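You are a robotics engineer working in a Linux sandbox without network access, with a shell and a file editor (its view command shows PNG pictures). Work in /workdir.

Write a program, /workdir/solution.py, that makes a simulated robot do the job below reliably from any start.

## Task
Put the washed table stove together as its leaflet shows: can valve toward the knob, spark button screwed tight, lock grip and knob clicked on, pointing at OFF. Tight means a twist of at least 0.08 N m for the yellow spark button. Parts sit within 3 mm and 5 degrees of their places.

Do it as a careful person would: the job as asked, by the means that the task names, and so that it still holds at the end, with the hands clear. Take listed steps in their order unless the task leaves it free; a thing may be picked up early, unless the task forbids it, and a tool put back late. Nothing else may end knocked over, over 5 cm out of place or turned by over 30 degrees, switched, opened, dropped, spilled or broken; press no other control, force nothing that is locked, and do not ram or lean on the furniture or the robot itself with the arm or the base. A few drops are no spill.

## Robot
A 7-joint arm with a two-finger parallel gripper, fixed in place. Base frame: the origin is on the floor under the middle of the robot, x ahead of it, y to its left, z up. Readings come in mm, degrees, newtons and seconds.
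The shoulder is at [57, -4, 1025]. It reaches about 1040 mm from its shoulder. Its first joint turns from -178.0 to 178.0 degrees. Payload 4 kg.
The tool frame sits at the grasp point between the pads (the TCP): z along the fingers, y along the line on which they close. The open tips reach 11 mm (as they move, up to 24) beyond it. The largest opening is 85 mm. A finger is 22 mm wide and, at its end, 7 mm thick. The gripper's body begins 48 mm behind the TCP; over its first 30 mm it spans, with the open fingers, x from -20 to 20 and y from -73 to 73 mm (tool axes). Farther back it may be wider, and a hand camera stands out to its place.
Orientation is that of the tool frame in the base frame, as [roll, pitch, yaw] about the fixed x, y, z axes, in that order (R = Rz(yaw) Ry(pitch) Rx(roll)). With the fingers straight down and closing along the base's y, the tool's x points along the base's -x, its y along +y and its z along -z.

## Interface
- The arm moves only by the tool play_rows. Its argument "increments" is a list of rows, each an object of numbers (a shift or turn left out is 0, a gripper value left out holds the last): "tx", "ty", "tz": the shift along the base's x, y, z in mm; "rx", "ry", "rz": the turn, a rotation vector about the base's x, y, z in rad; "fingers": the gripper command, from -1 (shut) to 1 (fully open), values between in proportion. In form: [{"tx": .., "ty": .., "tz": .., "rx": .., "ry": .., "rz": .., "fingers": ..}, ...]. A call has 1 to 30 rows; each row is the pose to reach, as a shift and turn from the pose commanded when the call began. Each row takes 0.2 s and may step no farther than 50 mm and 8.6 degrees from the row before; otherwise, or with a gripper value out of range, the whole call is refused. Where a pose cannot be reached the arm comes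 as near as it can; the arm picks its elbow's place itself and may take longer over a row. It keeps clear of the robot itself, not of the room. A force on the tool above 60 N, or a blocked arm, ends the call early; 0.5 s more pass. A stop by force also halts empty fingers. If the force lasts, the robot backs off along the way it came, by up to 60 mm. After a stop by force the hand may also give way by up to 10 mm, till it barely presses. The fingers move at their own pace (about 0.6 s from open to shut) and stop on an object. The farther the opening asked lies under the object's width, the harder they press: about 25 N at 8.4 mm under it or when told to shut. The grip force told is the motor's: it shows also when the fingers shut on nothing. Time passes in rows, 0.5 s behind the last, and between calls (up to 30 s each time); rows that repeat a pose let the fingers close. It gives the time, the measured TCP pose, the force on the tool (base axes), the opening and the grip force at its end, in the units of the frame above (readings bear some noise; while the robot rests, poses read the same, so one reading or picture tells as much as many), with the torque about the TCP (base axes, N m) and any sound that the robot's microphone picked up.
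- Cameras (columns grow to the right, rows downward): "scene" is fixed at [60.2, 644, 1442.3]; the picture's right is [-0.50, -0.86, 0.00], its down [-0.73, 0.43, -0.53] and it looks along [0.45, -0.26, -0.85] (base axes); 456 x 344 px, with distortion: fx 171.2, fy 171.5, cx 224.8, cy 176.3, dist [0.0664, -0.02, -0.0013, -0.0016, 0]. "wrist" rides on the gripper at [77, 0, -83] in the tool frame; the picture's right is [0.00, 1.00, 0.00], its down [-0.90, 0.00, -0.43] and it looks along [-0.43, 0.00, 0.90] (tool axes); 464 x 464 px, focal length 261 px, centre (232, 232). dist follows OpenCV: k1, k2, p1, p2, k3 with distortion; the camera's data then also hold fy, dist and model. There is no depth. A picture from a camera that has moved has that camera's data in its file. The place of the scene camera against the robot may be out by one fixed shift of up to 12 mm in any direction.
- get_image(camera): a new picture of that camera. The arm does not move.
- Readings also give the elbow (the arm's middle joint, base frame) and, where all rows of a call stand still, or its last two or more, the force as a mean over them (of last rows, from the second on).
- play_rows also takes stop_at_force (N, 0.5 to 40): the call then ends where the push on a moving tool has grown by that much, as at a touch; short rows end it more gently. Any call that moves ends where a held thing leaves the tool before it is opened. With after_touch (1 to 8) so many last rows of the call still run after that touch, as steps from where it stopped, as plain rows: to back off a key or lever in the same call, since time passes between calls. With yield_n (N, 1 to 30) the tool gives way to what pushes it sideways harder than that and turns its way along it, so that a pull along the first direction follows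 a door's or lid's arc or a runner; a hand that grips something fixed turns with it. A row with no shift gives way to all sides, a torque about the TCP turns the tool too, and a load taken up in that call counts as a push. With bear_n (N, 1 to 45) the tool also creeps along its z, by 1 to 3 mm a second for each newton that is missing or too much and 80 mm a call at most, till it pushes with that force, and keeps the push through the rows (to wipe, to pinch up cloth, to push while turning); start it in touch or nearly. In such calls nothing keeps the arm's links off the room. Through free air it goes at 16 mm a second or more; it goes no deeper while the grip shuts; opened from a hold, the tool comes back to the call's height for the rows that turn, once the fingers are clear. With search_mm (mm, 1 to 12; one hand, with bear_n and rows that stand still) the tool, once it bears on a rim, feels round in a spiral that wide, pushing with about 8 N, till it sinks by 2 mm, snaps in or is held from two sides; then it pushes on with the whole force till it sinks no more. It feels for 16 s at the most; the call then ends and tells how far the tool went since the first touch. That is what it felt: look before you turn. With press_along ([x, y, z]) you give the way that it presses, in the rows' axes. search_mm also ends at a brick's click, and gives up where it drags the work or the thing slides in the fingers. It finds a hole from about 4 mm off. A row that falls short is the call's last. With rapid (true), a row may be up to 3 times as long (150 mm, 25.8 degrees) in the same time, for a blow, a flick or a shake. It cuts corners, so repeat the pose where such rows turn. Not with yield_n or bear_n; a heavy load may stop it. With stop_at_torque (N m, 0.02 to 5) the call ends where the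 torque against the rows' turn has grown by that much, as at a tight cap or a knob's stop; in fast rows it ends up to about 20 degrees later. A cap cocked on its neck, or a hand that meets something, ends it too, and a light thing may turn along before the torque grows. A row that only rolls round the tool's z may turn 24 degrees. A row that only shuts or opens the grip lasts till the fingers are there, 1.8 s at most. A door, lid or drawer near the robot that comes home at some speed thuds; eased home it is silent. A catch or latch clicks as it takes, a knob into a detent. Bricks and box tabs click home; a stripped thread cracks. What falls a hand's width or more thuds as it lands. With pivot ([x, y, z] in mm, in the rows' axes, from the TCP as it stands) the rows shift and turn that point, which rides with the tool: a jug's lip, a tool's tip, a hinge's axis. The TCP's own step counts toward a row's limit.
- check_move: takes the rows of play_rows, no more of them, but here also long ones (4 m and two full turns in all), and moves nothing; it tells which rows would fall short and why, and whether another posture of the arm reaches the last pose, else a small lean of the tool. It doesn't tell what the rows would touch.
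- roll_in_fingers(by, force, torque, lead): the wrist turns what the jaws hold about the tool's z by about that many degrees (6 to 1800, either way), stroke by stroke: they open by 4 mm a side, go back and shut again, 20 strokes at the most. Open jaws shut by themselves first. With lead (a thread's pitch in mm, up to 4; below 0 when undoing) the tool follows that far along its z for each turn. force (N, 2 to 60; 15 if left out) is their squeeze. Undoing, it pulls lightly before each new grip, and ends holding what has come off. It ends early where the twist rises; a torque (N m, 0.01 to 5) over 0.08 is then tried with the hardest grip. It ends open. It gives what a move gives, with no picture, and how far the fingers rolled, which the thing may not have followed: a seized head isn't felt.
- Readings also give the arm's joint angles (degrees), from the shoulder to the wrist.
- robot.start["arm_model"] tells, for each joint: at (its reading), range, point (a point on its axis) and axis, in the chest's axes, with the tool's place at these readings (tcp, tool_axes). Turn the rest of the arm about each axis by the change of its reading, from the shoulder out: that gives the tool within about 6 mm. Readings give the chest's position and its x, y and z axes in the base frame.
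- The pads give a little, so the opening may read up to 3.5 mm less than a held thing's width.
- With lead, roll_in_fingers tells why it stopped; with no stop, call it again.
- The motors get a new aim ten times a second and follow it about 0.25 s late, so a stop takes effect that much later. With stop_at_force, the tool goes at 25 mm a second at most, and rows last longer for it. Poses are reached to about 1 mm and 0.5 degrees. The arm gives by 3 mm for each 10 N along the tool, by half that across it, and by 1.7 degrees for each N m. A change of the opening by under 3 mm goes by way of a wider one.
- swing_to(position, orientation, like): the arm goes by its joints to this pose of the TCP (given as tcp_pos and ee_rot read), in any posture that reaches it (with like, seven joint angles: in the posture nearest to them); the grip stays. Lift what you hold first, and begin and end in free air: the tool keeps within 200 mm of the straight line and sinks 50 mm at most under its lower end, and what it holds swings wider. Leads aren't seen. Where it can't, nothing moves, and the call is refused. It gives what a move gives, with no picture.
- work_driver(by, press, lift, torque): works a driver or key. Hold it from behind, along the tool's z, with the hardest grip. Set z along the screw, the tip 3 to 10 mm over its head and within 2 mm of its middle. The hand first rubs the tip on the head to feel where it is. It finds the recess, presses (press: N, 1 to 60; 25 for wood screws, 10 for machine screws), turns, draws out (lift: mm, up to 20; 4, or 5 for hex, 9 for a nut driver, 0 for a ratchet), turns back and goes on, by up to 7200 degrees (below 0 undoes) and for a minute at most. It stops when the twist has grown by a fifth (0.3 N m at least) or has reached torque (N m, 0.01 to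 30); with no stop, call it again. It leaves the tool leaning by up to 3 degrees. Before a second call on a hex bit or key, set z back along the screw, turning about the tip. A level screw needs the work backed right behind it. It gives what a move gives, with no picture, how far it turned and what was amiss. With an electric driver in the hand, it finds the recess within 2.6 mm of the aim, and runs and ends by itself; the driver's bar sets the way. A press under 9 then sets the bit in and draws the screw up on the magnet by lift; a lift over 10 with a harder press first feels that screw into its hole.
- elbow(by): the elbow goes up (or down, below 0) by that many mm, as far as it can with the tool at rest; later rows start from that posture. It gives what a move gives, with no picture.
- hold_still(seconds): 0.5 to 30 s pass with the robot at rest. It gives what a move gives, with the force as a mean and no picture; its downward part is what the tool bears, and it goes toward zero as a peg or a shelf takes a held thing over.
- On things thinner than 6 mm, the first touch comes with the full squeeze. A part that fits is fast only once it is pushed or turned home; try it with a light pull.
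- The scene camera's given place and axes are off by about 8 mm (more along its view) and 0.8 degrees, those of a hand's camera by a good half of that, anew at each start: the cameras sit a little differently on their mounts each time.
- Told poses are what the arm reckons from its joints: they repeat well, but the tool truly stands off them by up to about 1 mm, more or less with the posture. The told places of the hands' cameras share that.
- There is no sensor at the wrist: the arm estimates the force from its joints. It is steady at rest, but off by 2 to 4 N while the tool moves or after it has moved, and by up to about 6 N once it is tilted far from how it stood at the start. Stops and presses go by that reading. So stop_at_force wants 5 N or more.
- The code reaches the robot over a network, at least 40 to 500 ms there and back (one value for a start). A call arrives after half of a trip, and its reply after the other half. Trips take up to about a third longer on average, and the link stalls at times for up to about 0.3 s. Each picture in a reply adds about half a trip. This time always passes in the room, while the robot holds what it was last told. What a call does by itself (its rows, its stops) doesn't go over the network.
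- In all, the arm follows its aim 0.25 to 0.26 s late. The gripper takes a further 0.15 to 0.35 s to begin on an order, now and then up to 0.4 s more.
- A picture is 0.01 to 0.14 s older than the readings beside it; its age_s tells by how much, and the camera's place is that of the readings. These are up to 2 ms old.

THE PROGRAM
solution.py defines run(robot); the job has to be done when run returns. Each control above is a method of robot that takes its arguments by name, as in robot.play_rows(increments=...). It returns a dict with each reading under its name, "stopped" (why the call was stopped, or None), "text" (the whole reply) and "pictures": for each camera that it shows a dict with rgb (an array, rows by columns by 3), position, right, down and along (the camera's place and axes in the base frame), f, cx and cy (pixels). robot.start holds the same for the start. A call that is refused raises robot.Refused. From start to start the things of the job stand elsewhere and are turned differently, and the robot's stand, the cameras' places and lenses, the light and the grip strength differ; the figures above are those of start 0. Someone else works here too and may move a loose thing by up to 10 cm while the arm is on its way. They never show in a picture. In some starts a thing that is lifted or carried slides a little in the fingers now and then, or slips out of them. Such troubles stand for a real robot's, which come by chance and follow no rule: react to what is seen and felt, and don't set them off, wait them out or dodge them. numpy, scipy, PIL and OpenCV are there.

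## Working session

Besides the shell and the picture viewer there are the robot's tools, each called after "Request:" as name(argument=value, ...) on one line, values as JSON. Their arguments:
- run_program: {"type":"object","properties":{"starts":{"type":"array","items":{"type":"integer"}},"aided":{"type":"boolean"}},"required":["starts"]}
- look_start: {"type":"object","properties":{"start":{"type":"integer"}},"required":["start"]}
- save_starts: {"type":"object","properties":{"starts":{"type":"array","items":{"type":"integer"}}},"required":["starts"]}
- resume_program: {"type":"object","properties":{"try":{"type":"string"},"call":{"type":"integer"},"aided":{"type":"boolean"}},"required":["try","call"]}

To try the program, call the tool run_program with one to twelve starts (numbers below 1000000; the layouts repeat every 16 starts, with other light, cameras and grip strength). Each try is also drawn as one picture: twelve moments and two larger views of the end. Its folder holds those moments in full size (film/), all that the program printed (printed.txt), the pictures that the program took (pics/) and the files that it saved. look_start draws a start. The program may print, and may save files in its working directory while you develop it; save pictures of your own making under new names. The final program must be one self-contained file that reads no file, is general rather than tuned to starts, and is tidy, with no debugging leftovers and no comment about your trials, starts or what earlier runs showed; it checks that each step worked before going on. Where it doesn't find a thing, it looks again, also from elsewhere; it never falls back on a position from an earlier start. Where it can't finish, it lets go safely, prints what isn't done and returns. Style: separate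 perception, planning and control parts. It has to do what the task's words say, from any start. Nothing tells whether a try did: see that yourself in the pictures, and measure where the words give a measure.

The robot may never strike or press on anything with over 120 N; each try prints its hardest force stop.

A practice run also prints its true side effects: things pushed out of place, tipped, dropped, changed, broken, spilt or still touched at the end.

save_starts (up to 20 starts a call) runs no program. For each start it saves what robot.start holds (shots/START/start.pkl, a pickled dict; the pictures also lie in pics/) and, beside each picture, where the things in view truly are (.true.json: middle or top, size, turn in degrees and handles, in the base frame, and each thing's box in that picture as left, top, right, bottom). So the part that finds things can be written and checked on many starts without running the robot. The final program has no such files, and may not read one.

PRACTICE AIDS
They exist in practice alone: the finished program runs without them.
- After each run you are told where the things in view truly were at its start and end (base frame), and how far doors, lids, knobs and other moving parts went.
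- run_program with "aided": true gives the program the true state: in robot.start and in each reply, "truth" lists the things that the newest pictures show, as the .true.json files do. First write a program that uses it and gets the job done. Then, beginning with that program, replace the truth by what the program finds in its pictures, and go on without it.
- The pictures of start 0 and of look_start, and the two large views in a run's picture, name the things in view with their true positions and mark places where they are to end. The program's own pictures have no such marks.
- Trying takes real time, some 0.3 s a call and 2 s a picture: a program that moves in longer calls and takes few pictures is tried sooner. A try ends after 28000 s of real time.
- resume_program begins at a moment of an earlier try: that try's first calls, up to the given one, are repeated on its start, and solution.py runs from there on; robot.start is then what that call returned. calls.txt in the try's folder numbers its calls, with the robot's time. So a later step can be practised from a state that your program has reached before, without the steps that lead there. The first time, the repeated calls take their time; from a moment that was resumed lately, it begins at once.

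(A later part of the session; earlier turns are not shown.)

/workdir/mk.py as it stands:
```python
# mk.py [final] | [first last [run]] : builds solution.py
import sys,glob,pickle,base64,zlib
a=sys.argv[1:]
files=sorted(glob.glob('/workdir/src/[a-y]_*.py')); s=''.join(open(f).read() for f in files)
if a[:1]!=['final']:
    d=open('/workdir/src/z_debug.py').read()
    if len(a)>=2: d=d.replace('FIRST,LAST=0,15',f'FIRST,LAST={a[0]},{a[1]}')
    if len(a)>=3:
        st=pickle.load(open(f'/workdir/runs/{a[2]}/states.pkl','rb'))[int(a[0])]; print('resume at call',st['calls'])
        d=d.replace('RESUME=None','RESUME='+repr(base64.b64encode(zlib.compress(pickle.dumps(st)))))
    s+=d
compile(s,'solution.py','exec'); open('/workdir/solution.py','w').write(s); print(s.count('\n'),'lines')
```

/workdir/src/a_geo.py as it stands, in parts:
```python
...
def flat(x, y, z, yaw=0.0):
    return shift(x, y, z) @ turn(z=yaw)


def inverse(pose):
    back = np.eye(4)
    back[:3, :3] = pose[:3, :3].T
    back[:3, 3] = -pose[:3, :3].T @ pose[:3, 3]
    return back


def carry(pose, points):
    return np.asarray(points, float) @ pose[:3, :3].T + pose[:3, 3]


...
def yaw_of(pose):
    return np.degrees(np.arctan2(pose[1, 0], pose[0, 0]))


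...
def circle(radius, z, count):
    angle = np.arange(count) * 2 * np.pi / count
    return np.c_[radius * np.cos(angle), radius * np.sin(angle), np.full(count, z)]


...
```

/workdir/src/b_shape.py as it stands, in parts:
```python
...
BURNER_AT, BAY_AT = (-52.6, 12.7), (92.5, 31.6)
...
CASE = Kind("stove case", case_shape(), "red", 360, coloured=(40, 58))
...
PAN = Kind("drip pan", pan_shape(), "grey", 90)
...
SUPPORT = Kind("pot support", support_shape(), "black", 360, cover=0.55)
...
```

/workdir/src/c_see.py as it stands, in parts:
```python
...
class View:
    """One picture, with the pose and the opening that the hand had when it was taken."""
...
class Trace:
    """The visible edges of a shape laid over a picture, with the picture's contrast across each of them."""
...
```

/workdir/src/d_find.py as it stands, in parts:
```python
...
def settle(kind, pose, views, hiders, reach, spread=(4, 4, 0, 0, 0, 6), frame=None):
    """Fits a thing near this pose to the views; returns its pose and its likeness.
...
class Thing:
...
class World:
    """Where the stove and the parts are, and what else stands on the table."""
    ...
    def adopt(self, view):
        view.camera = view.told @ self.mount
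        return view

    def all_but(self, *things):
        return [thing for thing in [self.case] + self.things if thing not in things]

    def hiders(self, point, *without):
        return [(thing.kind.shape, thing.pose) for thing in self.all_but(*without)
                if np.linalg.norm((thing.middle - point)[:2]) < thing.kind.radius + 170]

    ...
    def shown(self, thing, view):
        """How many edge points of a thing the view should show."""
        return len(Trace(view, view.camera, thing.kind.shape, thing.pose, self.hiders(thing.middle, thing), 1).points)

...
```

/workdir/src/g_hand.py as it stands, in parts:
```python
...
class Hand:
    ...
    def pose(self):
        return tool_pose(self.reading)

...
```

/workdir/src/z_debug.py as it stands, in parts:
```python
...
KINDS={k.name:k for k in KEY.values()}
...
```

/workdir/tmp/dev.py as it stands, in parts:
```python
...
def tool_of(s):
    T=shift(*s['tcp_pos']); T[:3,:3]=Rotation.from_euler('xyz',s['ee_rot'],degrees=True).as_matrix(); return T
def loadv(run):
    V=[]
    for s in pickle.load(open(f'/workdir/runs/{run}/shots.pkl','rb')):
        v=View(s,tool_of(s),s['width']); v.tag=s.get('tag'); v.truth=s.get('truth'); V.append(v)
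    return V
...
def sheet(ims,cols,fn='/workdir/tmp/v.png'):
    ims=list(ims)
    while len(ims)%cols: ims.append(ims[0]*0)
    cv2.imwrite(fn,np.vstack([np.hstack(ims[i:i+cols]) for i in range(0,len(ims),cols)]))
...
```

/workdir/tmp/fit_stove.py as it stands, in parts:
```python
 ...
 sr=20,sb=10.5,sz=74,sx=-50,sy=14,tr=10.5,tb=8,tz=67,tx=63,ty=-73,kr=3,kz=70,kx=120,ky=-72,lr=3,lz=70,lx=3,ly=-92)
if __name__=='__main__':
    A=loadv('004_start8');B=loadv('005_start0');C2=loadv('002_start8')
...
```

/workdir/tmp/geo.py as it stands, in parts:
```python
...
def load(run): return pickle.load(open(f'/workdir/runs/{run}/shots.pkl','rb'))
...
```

```bash
cd /workdir && sed -i 's/^    print(f" #{LOG\[.calls.\]} {control.*$/    print(f" #{LOG['"'"'calls'"'"']} {control[:5]}{len(a.get('"'"'increments'"'"',[])) or '"''"'} t={d['"'"'t'"'"']:.0f} z={d['"'"'tcp_pos'"'"'][2]:.1f} F={np.array(d['"'"'wrist_force'"'"'])} w={d['"'"'width'"'"']}\/{d['"'"'finger_force'"'"']} q3={d['"'"'joint angles'"'"'][2]:.0f}",(r or '"''"')[:60],{k:str(v)[:300] for k,v in extra.items() if k[:7]!='"'"'stopped'"'"'} or '"''"')/; /print(.     TEXT/d' src/z_debug.py && sed -n '/^def call/,/^Hand.call/p' src/z_debug.py && grep -v -E "picture|TEXT|elbow" runs/010_start8/printed.txt | sed -n '13,175p' | cut -c1-130 | sed 's/stopped in row \([0-9]*\): the force on the tool.*got/STOP/' | grep -v -E "play_[0-9]+ .*q3=-?[0-9]+ *$"
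```

```text
def call(self,control,**a):
    r=_call(self,control,**a); LOG['calls']+=1; d=self.reading
    extra={k:v for k,v in d.items() if k not in('t','tcp_pos','ee_rot','wrist_force','moment','width','finger_force','joint angles','elbow',"joints allow a turn about the tool's z of",'stopped','text','pictures','truth','chest position','chest axes','mean force')}
    print(f" #{LOG['calls']} {control[:5]}{len(a.get('increments',[])) or ''} t={d['t']:.0f} z={d['tcp_pos'][2]:.1f} F={np.array(d['wrist_force'])} w={d['width']}/{d['finger_force']} q3={d['joint angles'][2]:.0f}",(r or '')[:60],{k:str(v)[:300] for k,v in extra.items() if k[:7]!='stopped'} or '')
    return r
Hand.call=call
mount [-2.6  1.4  4.3  0.1 -0.1 -0.2] case [323.5 489.8 739.7   0.    0.  -43.4] missing []
STEP 0 calls 25
PLAN drip pan 0.02 tilt 5 width 79 drop 0
   refit drip pan True 0.82 [ 0.4 -0.3  0.   0.   0.  -0. ] err [ 0.9  0.9 -0.4] tilt 0
   refit drip pan True 0.64 [ 0.2 -0.1  0.   0.   0.  -0.1] err [ 1.   0.7 -0.4] tilt 0
   refit drip pan False 0.48 [0. 0. 0. 0. 0. 0.] err [-0.  -0.3 -0.4] tilt 0
   slid [-0.1  0.9 -0.7 -0.6  0.4  0.1] 0.64
   shown 26
   refit stove case False 0.33 [0. 0. 0. 0. 0. 0.] err [0.5 0.8 2.6] tilt 0
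   slid [ 0.2  0.1 -0.2 -0.   0.1 -0. ] 0.63
   shown 91
   refit stove case False 0.3 [0. 0. 0. 0. 0. 0.] err [0.5 0.8 2.6] tilt 0
   ended None [-0.8  0.8  0.7  0.5  0.3 -0. ]
   refit drip pan True 0.76 [-0.3  1.2 -0.2 -0.   0.3  0.3] err [ 0.6  1.2 -0.6] tilt 0
   rests [-0.3  1.2 -0.2 -0.   0.3  0.3]
STEP 1 calls 47
PLAN burner head 0.02 tilt 5 width 53.5 drop 0
   refit burner head True 0.74 [-0.   0.3  0.   0.   0.   0. ] err [ 0.3  1.7 -0.5] tilt 0
   refit burner head True 0.65 [ 0.1 -0.3  0.   0.   0.   0. ] err [ 0.1  1.4 -0.5] tilt 0
   refit burner head True 0.61 [ 1.   0.8  0.1  0.  -0.4 -0. ] err [ 0.4  0.3 -0.4] tilt 1
   slid [ 0.7 -0.4 -0.5 -0.1  0.5  0. ] 0.56
   shown 338
   refit stove case False 0.49 [0. 0. 0. 0. 0. 0.] err [0.5 0.8 2.6] tilt 0
   slid [-0.1  0.3  0.3  0.2 -0.3 -0. ] 0.62
   shown 280
   refit stove case True 0.67 [ 0.2 -0.   0.   0.   0.  -0. ] err [0.6 0.6 2.6] tilt 0
   ended None [-0.4  0.5  0.3  0.2  0.2 -0.4]
   refit burner head True 0.69 [-0.6  0.2 -0.4 -0.5  0.8  0. ] err [ 0.2  0.5 -0.9] tilt 0
   rests [-0.6  0.2 -0.4 -0.5  0.8  0. ]
STEP 2 calls 68
PLAN burner cap 0.0 tilt 0 width 51.5 drop 0
   refit burner cap True 0.71 [0.4 0.3 0.  0.  0.  0. ] err [ 1.4  0.8 -0.3] tilt 0
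   refit burner cap True 0.66 [ 0.  -0.5  0.   0.   0.   0. ] err [ 1.1  0.4 -0.3] tilt 0
   refit burner cap True 0.6 [ 0.6  0.3  0.1 -0.1 -0.2  0. ] err [ 0.7  0.2 -0.3] tilt 1
   slid [ 0.2 -0.1 -0.1 -0.   0.4  0. ] 0.59
   shown 273
   refit stove case True 0.79 [-0.   0.1  0.   0.   0.   0. ] err [0.7 0.7 2.6] tilt 0
   refit burner head True 0.51 [ 0.2 -0.   0.   0.   0.   0. ] err [ 0.4  0.5 -0.9] tilt 0
   slid [ 0.1  0.  -0.2 -0.  -0.3  0. ] 0.67
   shown 172
   refit stove case True 0.7 [-0.  -0.2  0.   0.   0.   0. ] err [0.6 0.6 2.6] tilt 0
   refit burner head False 0.29 [0. 0. 0. 0. 0. 0.] err [ 0.2  0.3 -0.9] tilt 0
 #84 play_8 t=159 z=853.8 F=[-0.3 -0.8  2.3] w=51.6/33.1 q3=-4 stopped in row 8: the force on the tool changed by as much as was a
   ended stopped in row 8: the force on the tool changed by as much as was asked; the commanded pose now lies on the row's line, a
   refit burner cap True 0.68 [ 0.1 -0.3  0.1  0.7 -0.5  0. ] err [ 0.3  1.  -0.6] tilt 0
   rests [ 0.1 -0.3  0.1  0.7 -0.5  0. ]
STEP 3 calls 89
PLAN wind ring 0.32 tilt 0 width 2.6 drop 4
   refit wind ring True 0.73 [-0.4 -0.   0.   0.   0.   0. ] err [ 1.   1.4 -0.3] tilt 0
   refit wind ring True 0.67 [0.1 0.  0.  0.  0.  0. ] err [ 1.1  1.4 -0.3] tilt 0
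   refit wind ring True 0.71 [ 0.5  0.6 -0.   0.5  0.2 -0. ] err [ 0.9  0.3 -0.4] tilt 0
   slid [ 0.  -0.2  0.  -0.   0.6  0. ] 0.7
   shown 120
   refit stove case False 0.39 [0. 0. 0. 0. 0. 0.] err [0.6 0.6 2.6] tilt 0
   refit drip pan True 0.83 [-0.4 -0.1 -0.  -0.  -0.   0. ] err [ 0.3  1.2 -0.6] tilt 0
   slid [-0.3  0.   0.  -0.  -0.8 -0. ] 0.65
   shown 140
   refit stove case False 0.44 [0. 0. 0. 0. 0. 0.] err [0.6 0.6 2.6] tilt 0
   refit drip pan True 0.66 [ 0.1  0.2  0.  -0.  -0.   0.1] err [ 0.5  1.3 -0.6] tilt 0
   ended None [-0.4  0.8  4.7 -0.1 -0.  -0.2]
   refit wind ring True 0.65 [0.3 1.3 0.3 0.3 0.  0. ] err [ 0.6  0.9 -0.7] tilt 0
   rests [0.3 1.3 0.3 0.3 0.  0. ]
STEP 4 calls 110
PLAN pot support 0.01 tilt 0 width 11.5 drop 0
   refit pot support True 0.8 [0.2 0.4 0.  0.  0.  0.1] err [ 0.9  0.2 -0.3] tilt 0
   refit pot support True 0.73 [ 0.  0.  0.  0.  0. -0.] err [ 0.8  0.2 -0.3] tilt 0
   refit pot support True 0.53 [-0.4 -0.4  0.   0.2 -0.  -0. ] err [ 0.5  0.2 -0.3] tilt 0
   slid [ 0.6 -0.1  0.3  0.1 -0.9 -0.1] 0.59
   shown 335
   refit stove case True 0.68 [0.1 0.2 0.  0.  0.  0. ] err [0.8 0.7 2.6] tilt 0
   refit drip pan True 0.64 [-0.5 -0.4 -0.   0.   0.  -0.4] err [ 0.1  1.4 -0.6] tilt 0
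   slid [ 0.1 -0.3  0.2  0.  -0.2 -0.2] 0.48
   shown 257
   refit stove case True 0.66 [0.1 0.1 0.  0.  0.  0.1] err [0.9 0.7 2.6] tilt 0
   refit drip pan True 0.81 [ 1.  -0.   0.  -0.  -0.   0.1] err [ 0.9  0.6 -0.6] tilt 0
 #126 play_12 t=236 z=866.4 F=[-2.  -1.6  1.8] w=12.0/33.2 q3=-6 stopped in row 7: the force on the tool changed by as much as was
   ended stopped in row 7: the force on the tool changed by as much as was asked; the commanded pose now lies on the row's line, a
   refit pot support False 0.46 [0. 0. 0. 0. 0. 0.] err [ 0.9 -0.7 -0.7] tilt 0
   rests [0. 0. 0. 0. 0. 0.]
STEP 5 calls 131
PLAN pot support 0.02 tilt 5 width 11.5 drop 0
   refit pot support True 0.74 [-0.1  0.1  0.   0.   0.  -0. ] err [ 0.5  0.4 -0.3] tilt 0
   refit pot support True 0.68 [ 0.3 -0.2  0.   0.   0.  -0. ] err [ 0.2  0.3 -0.3] tilt 0
   refit pot support False 0.44 [0. 0. 0. 0. 0. 0.] err [ 1.2  0.3 -0.3] tilt 0
   slid [-0.5  0.1 -1.1  0.1  0.   0.1] 0.64
   shown 392
   refit stove case True 0.73 [-0.1 -0.6  0.   0.   0.  -0.1] err [0.3 0.4 2.6] tilt 0
   refit drip pan True 0.83 [-0.6  0.3 -0.  -0.  -0.   0.3] err [ 0.3  1.  -0.6] tilt 0
```

```bash
cd /workdir
cat > tmp/o.py <<'EOF'
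# o.py run idx,idx,.. cols size [cx,cy,r] : believed state AFTER the picture was used, laid over it
from dev import *
def world_at(S,i,after=True):
    st=S[min(i+after,len(S)-1)]['state'] or S[-1]['state']; W=World(st['mount'],st['case']); W.table=st['table']
    for k,p,f in st['things']: W.things.append(Thing(KINDS[k],p)); W.things[-1].fitted=f
    v=W.adopt(View(S[i],tool_of(S[i]),S[i]['width']))
    s0=S[i]['state']
    if s0 and s0['load'] is not None: W.things[s0['load']].pose=v.tool@(st['held'] if st['load']==s0['load'] else s0['held'])
    return W,v
if __name__=='__main__':
    S=pickle.load(open(glob.glob(f'/workdir/runs/{sys.argv[1]}*')[0]+'/shots.pkl','rb')); size=int(sys.argv[4]); ims=[]
    cx,cy,r=map(float,sys.argv[5].split(',')) if len(sys.argv)>5 else (232,232,232)
    for i in map(int,sys.argv[2].split(',')):
        W,v=world_at(S,i); sc=size/(2*r); M=np.array([[sc,0,-(cx-r)*sc],[0,sc,-(cy-r)*sc]])
        im=cv2.warpAffine((255*(v.colour[:,:,::-1]/255)**.6).astype(np.uint8),M,(size,size),flags=cv2.INTER_CUBIC)
        for k,t in enumerate(W.all_but()):
            for q in Trace(v,v.camera,t.kind.shape,t.pose,W.hiders(t.middle,t),1).pixels:
                cv2.circle(im,tuple(((M@[*q,1])*16).astype(int).tolist()),16,[(255,255,0),(0,255,0),(255,0,255)][0 if k==0 else 1+(t.kind is SUPPORT)],-1,cv2.LINE_AA,4)
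        cv2.putText(im,f"{i} {S[i]['tag']}",(5,16),0,0.5,(0,255,255),1); ims.append(im)
    sheet(ims,int(sys.argv[3]))
EOF
cd tmp && python o.py 010 45,46,47,17,18,19 3 600 232,270,150
```

```text
(no output)
```

View /workdir/tmp/v.png

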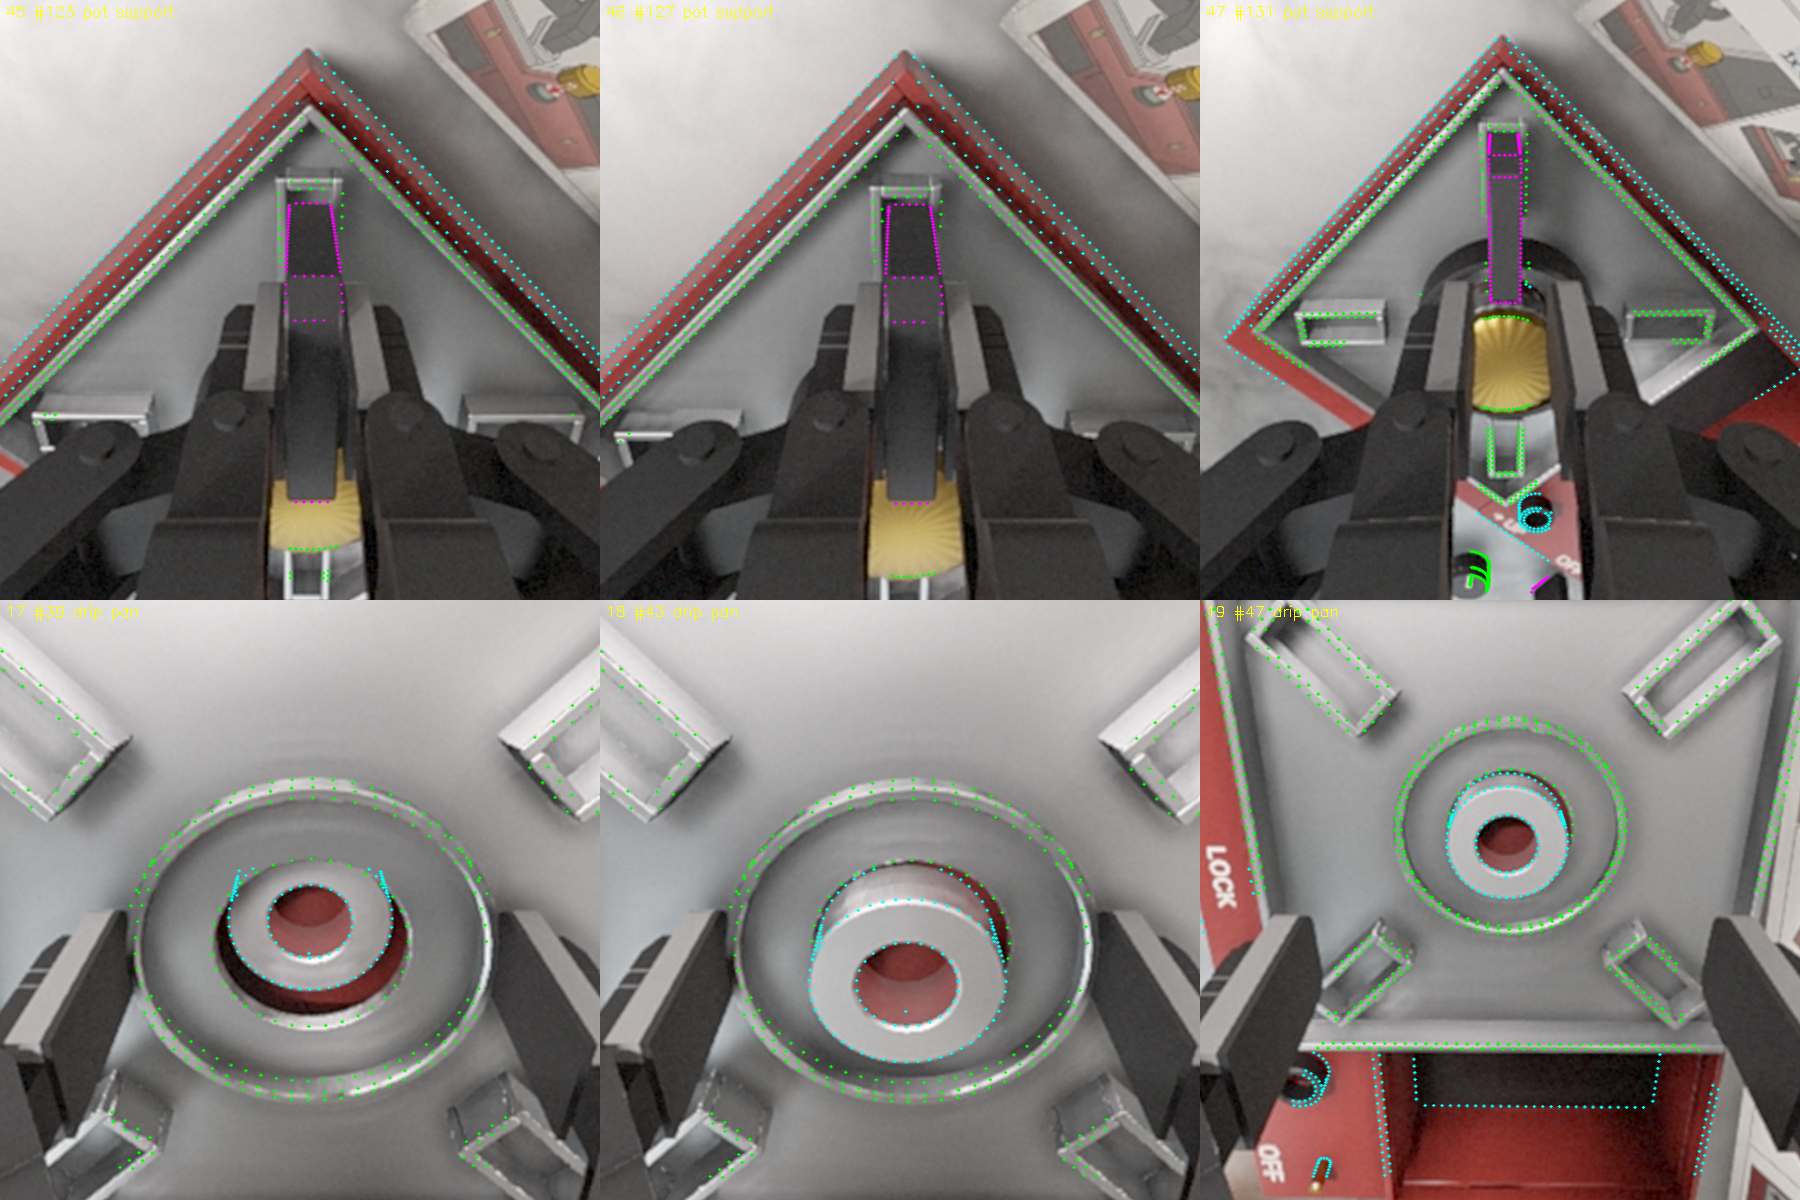

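```bash
cd /workdir/tmp && cat > t7.py <<'EOF'
from o import *
S=pickle.load(open('/workdir/runs/010_start8/shots.pkl','rb')); ims=[]
W,v=world_at(S,45,False); pan=[t for t in W.things if t.kind is PAN][0]
H=W.hiders(pan.middle,pan)
for reach,spread in ((4,(1,1,0,0,0,1)),(2,(1,1,0,0,0,1)),(4,(1,1,1,0,0,1)),(2,(.4,.4,.3,0,0,.3))):
    p,l=settle(PAN,pan.pose,[v],H,reach,spread); print(reach,spread,(inverse(W.case.pose)@p)[:3,3]-[*BURNER_AT,58],yaw_of(inverse(W.case.pose)@p),l)
for i in range(19,len(S)):
    W,v2=world_at(S,i,False); pn=[t for t in W.things if t.kind is PAN][0]
    if W.shown(pn,v2)>80:
        base=W.case.pose@flat(*BURNER_AT,58,round(yaw_of(inverse(W.case.pose)@pn.pose)/90)*90)
        p,l=settle(PAN,base,[v2],W.hiders(pn.middle,pn),5,(1,1,0,0,0,1)); c,lc=settle(CASE,W.case.pose,[v2],W.hiders(W.case.middle,W.case),4,(1,1,0,0,0,.3))
        print(i,W.shown(pn,v2),p[:2,3],round(yaw_of(p),2),round(l,2),'case',carry(c,(*BURNER_AT,0))[:2],round(yaw_of(c),2),round(lc,2))
W,v=world_at(S,45,False); pan=[t for t in W.things if t.kind is PAN][0]
for c in ((238,180,40),(160,260,40),(320,260,40)):
    sc=7.5; M=np.array([[sc,0,-(c[0]-c[2])*sc],[0,sc,-(c[1]-c[2])*sc]])
    im=cv2.warpAffine((255*(v.colour[:,:,::-1]/255)**.6).astype(np.uint8),M,(600,600),flags=cv2.INTER_CUBIC)
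    for t,col in ((pan,(0,255,0)),(W.case,(255,255,0))):
        for q in Trace(v,v.camera,t.kind.shape,t.pose,W.hiders(t.middle,t),1).pixels: cv2.circle(im,tuple(((M@[*q,1])*16).astype(int).tolist()),28,col,-1,cv2.LINE_AA,4)
    ims.append(im)
sheet(ims,3)
EOF
OMP_NUM_THREADS=1 python t7.py
```

```text
4 (1, 1, 0, 0, 0, 1) [ 0.04  0.88 -0.16] 0.15414847992381236 0.8150593265365079
2 (1, 1, 0, 0, 0, 1) [-0.95  1.04 -0.16] 0.08415231637407924 0.5982254099846099
4 (1, 1, 1, 0, 0, 1) [ 0.1   0.78 -0.48] 0.15243907752542832 0.8232353139155718
2 (0.4, 0.4, 0.3, 0, 0, 0.3) [-0.96  0.98 -0.16] 0.06417019452853259 0.595699784059926
19 647 [294.57 536.15] -43.13 0.75 case [294.33 535.05] -43.49 0.69
20 108 [295.   536.19] -43.33 0.69 case [294.25 535.25] -43.4 0.76
23 575 [294.29 536.11] -43.21 0.8 case [294.06 534.98] -43.37 0.49
24 541 [294.6  536.23] -43.17 0.7 case [294.17 535.01] -43.43 0.67
25 492 [294.83 536.29] -43.05 0.67 case [294.07 534.94] -43.35 0.55
26 638 [294.61 536.28] -43.15 0.77 case [294.28 535.01] -43.45 0.8
27 157 [294.64 536.25] -43.34 0.59 case [294.21 535.18] -43.38 0.77
30 486 [294.51 536.32] -43.15 0.79 case [294.24 535.12] -43.42 0.79
31 521 [294.48 536.28] -43.12 0.76 case [294.1  535.01] -43.43 0.7
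32 501 [294.51 536.24] -43.08 0.77 case [293.92 534.85] -43.36 0.7
33 574 [294.36 536.41] -43.15 0.78 case [294.1  535.13] -43.44 0.77
34 152 [294.56 536.28] -43.35 0.63 case [294.58 534.86] -43.22 0.73
37 461 [294.29 536.19] -43.15 0.83 case [294.08 535.07] -43.39 0.39
38 297 [294.28 536.2 ] -43.26 0.67 case [293.66 534.64] -43.31 0.44
39 286 [294.57 536.09] -43.09 0.78 case [294.11 534.95] -43.39 0.15
40 447 [294.66 536.39] -43.17 0.81 case [294.36 535.19] -43.44 0.81
44 309 [294.1  536.26] -43.39 0.68 case [294.26 535.11] -43.39 0.68
45 205 [294.93 535.52] -43.24 0.81 case [294.32 535.06] -43.32 0.66
46 189 [294.57 535.53] -43.1 0.73 case [294.15 535.29] -43.33 0.64
47 358 [295.22 535.84] -43.3 0.73 case [294.55 535.37] -43.4 0.64
51 299 [294.29 535.99] -43.07 0.82 case [293.88 534.75] -43.43 0.73
52 183 [294.56 535.68] -43.37 0.85 case [293.84 534.6 ] -43.44 0.72
53 142 [294.66 535.5 ] -43.46 0.79 case [293.86 534.41] -43.4 0.58
54 287 [294.49 535.94] -43.11 0.79 case [294.02 534.78] -43.48 0.68
58 300 [295.2  536.22] -43.17 0.86 case [294.74 535.39] -43.54 0.66
59 196 [295.04 536.26] -43.21 0.66 case [295.1  535.38] -43.54 0.54
60 163 [294.82 536.19] -43.15 0.64 case [294.94 535.46] -43.55 0.56
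61 320 [295.01 536.19] -43.14 0.8 case [294.77 535.4 ] -43.64 0.53
```

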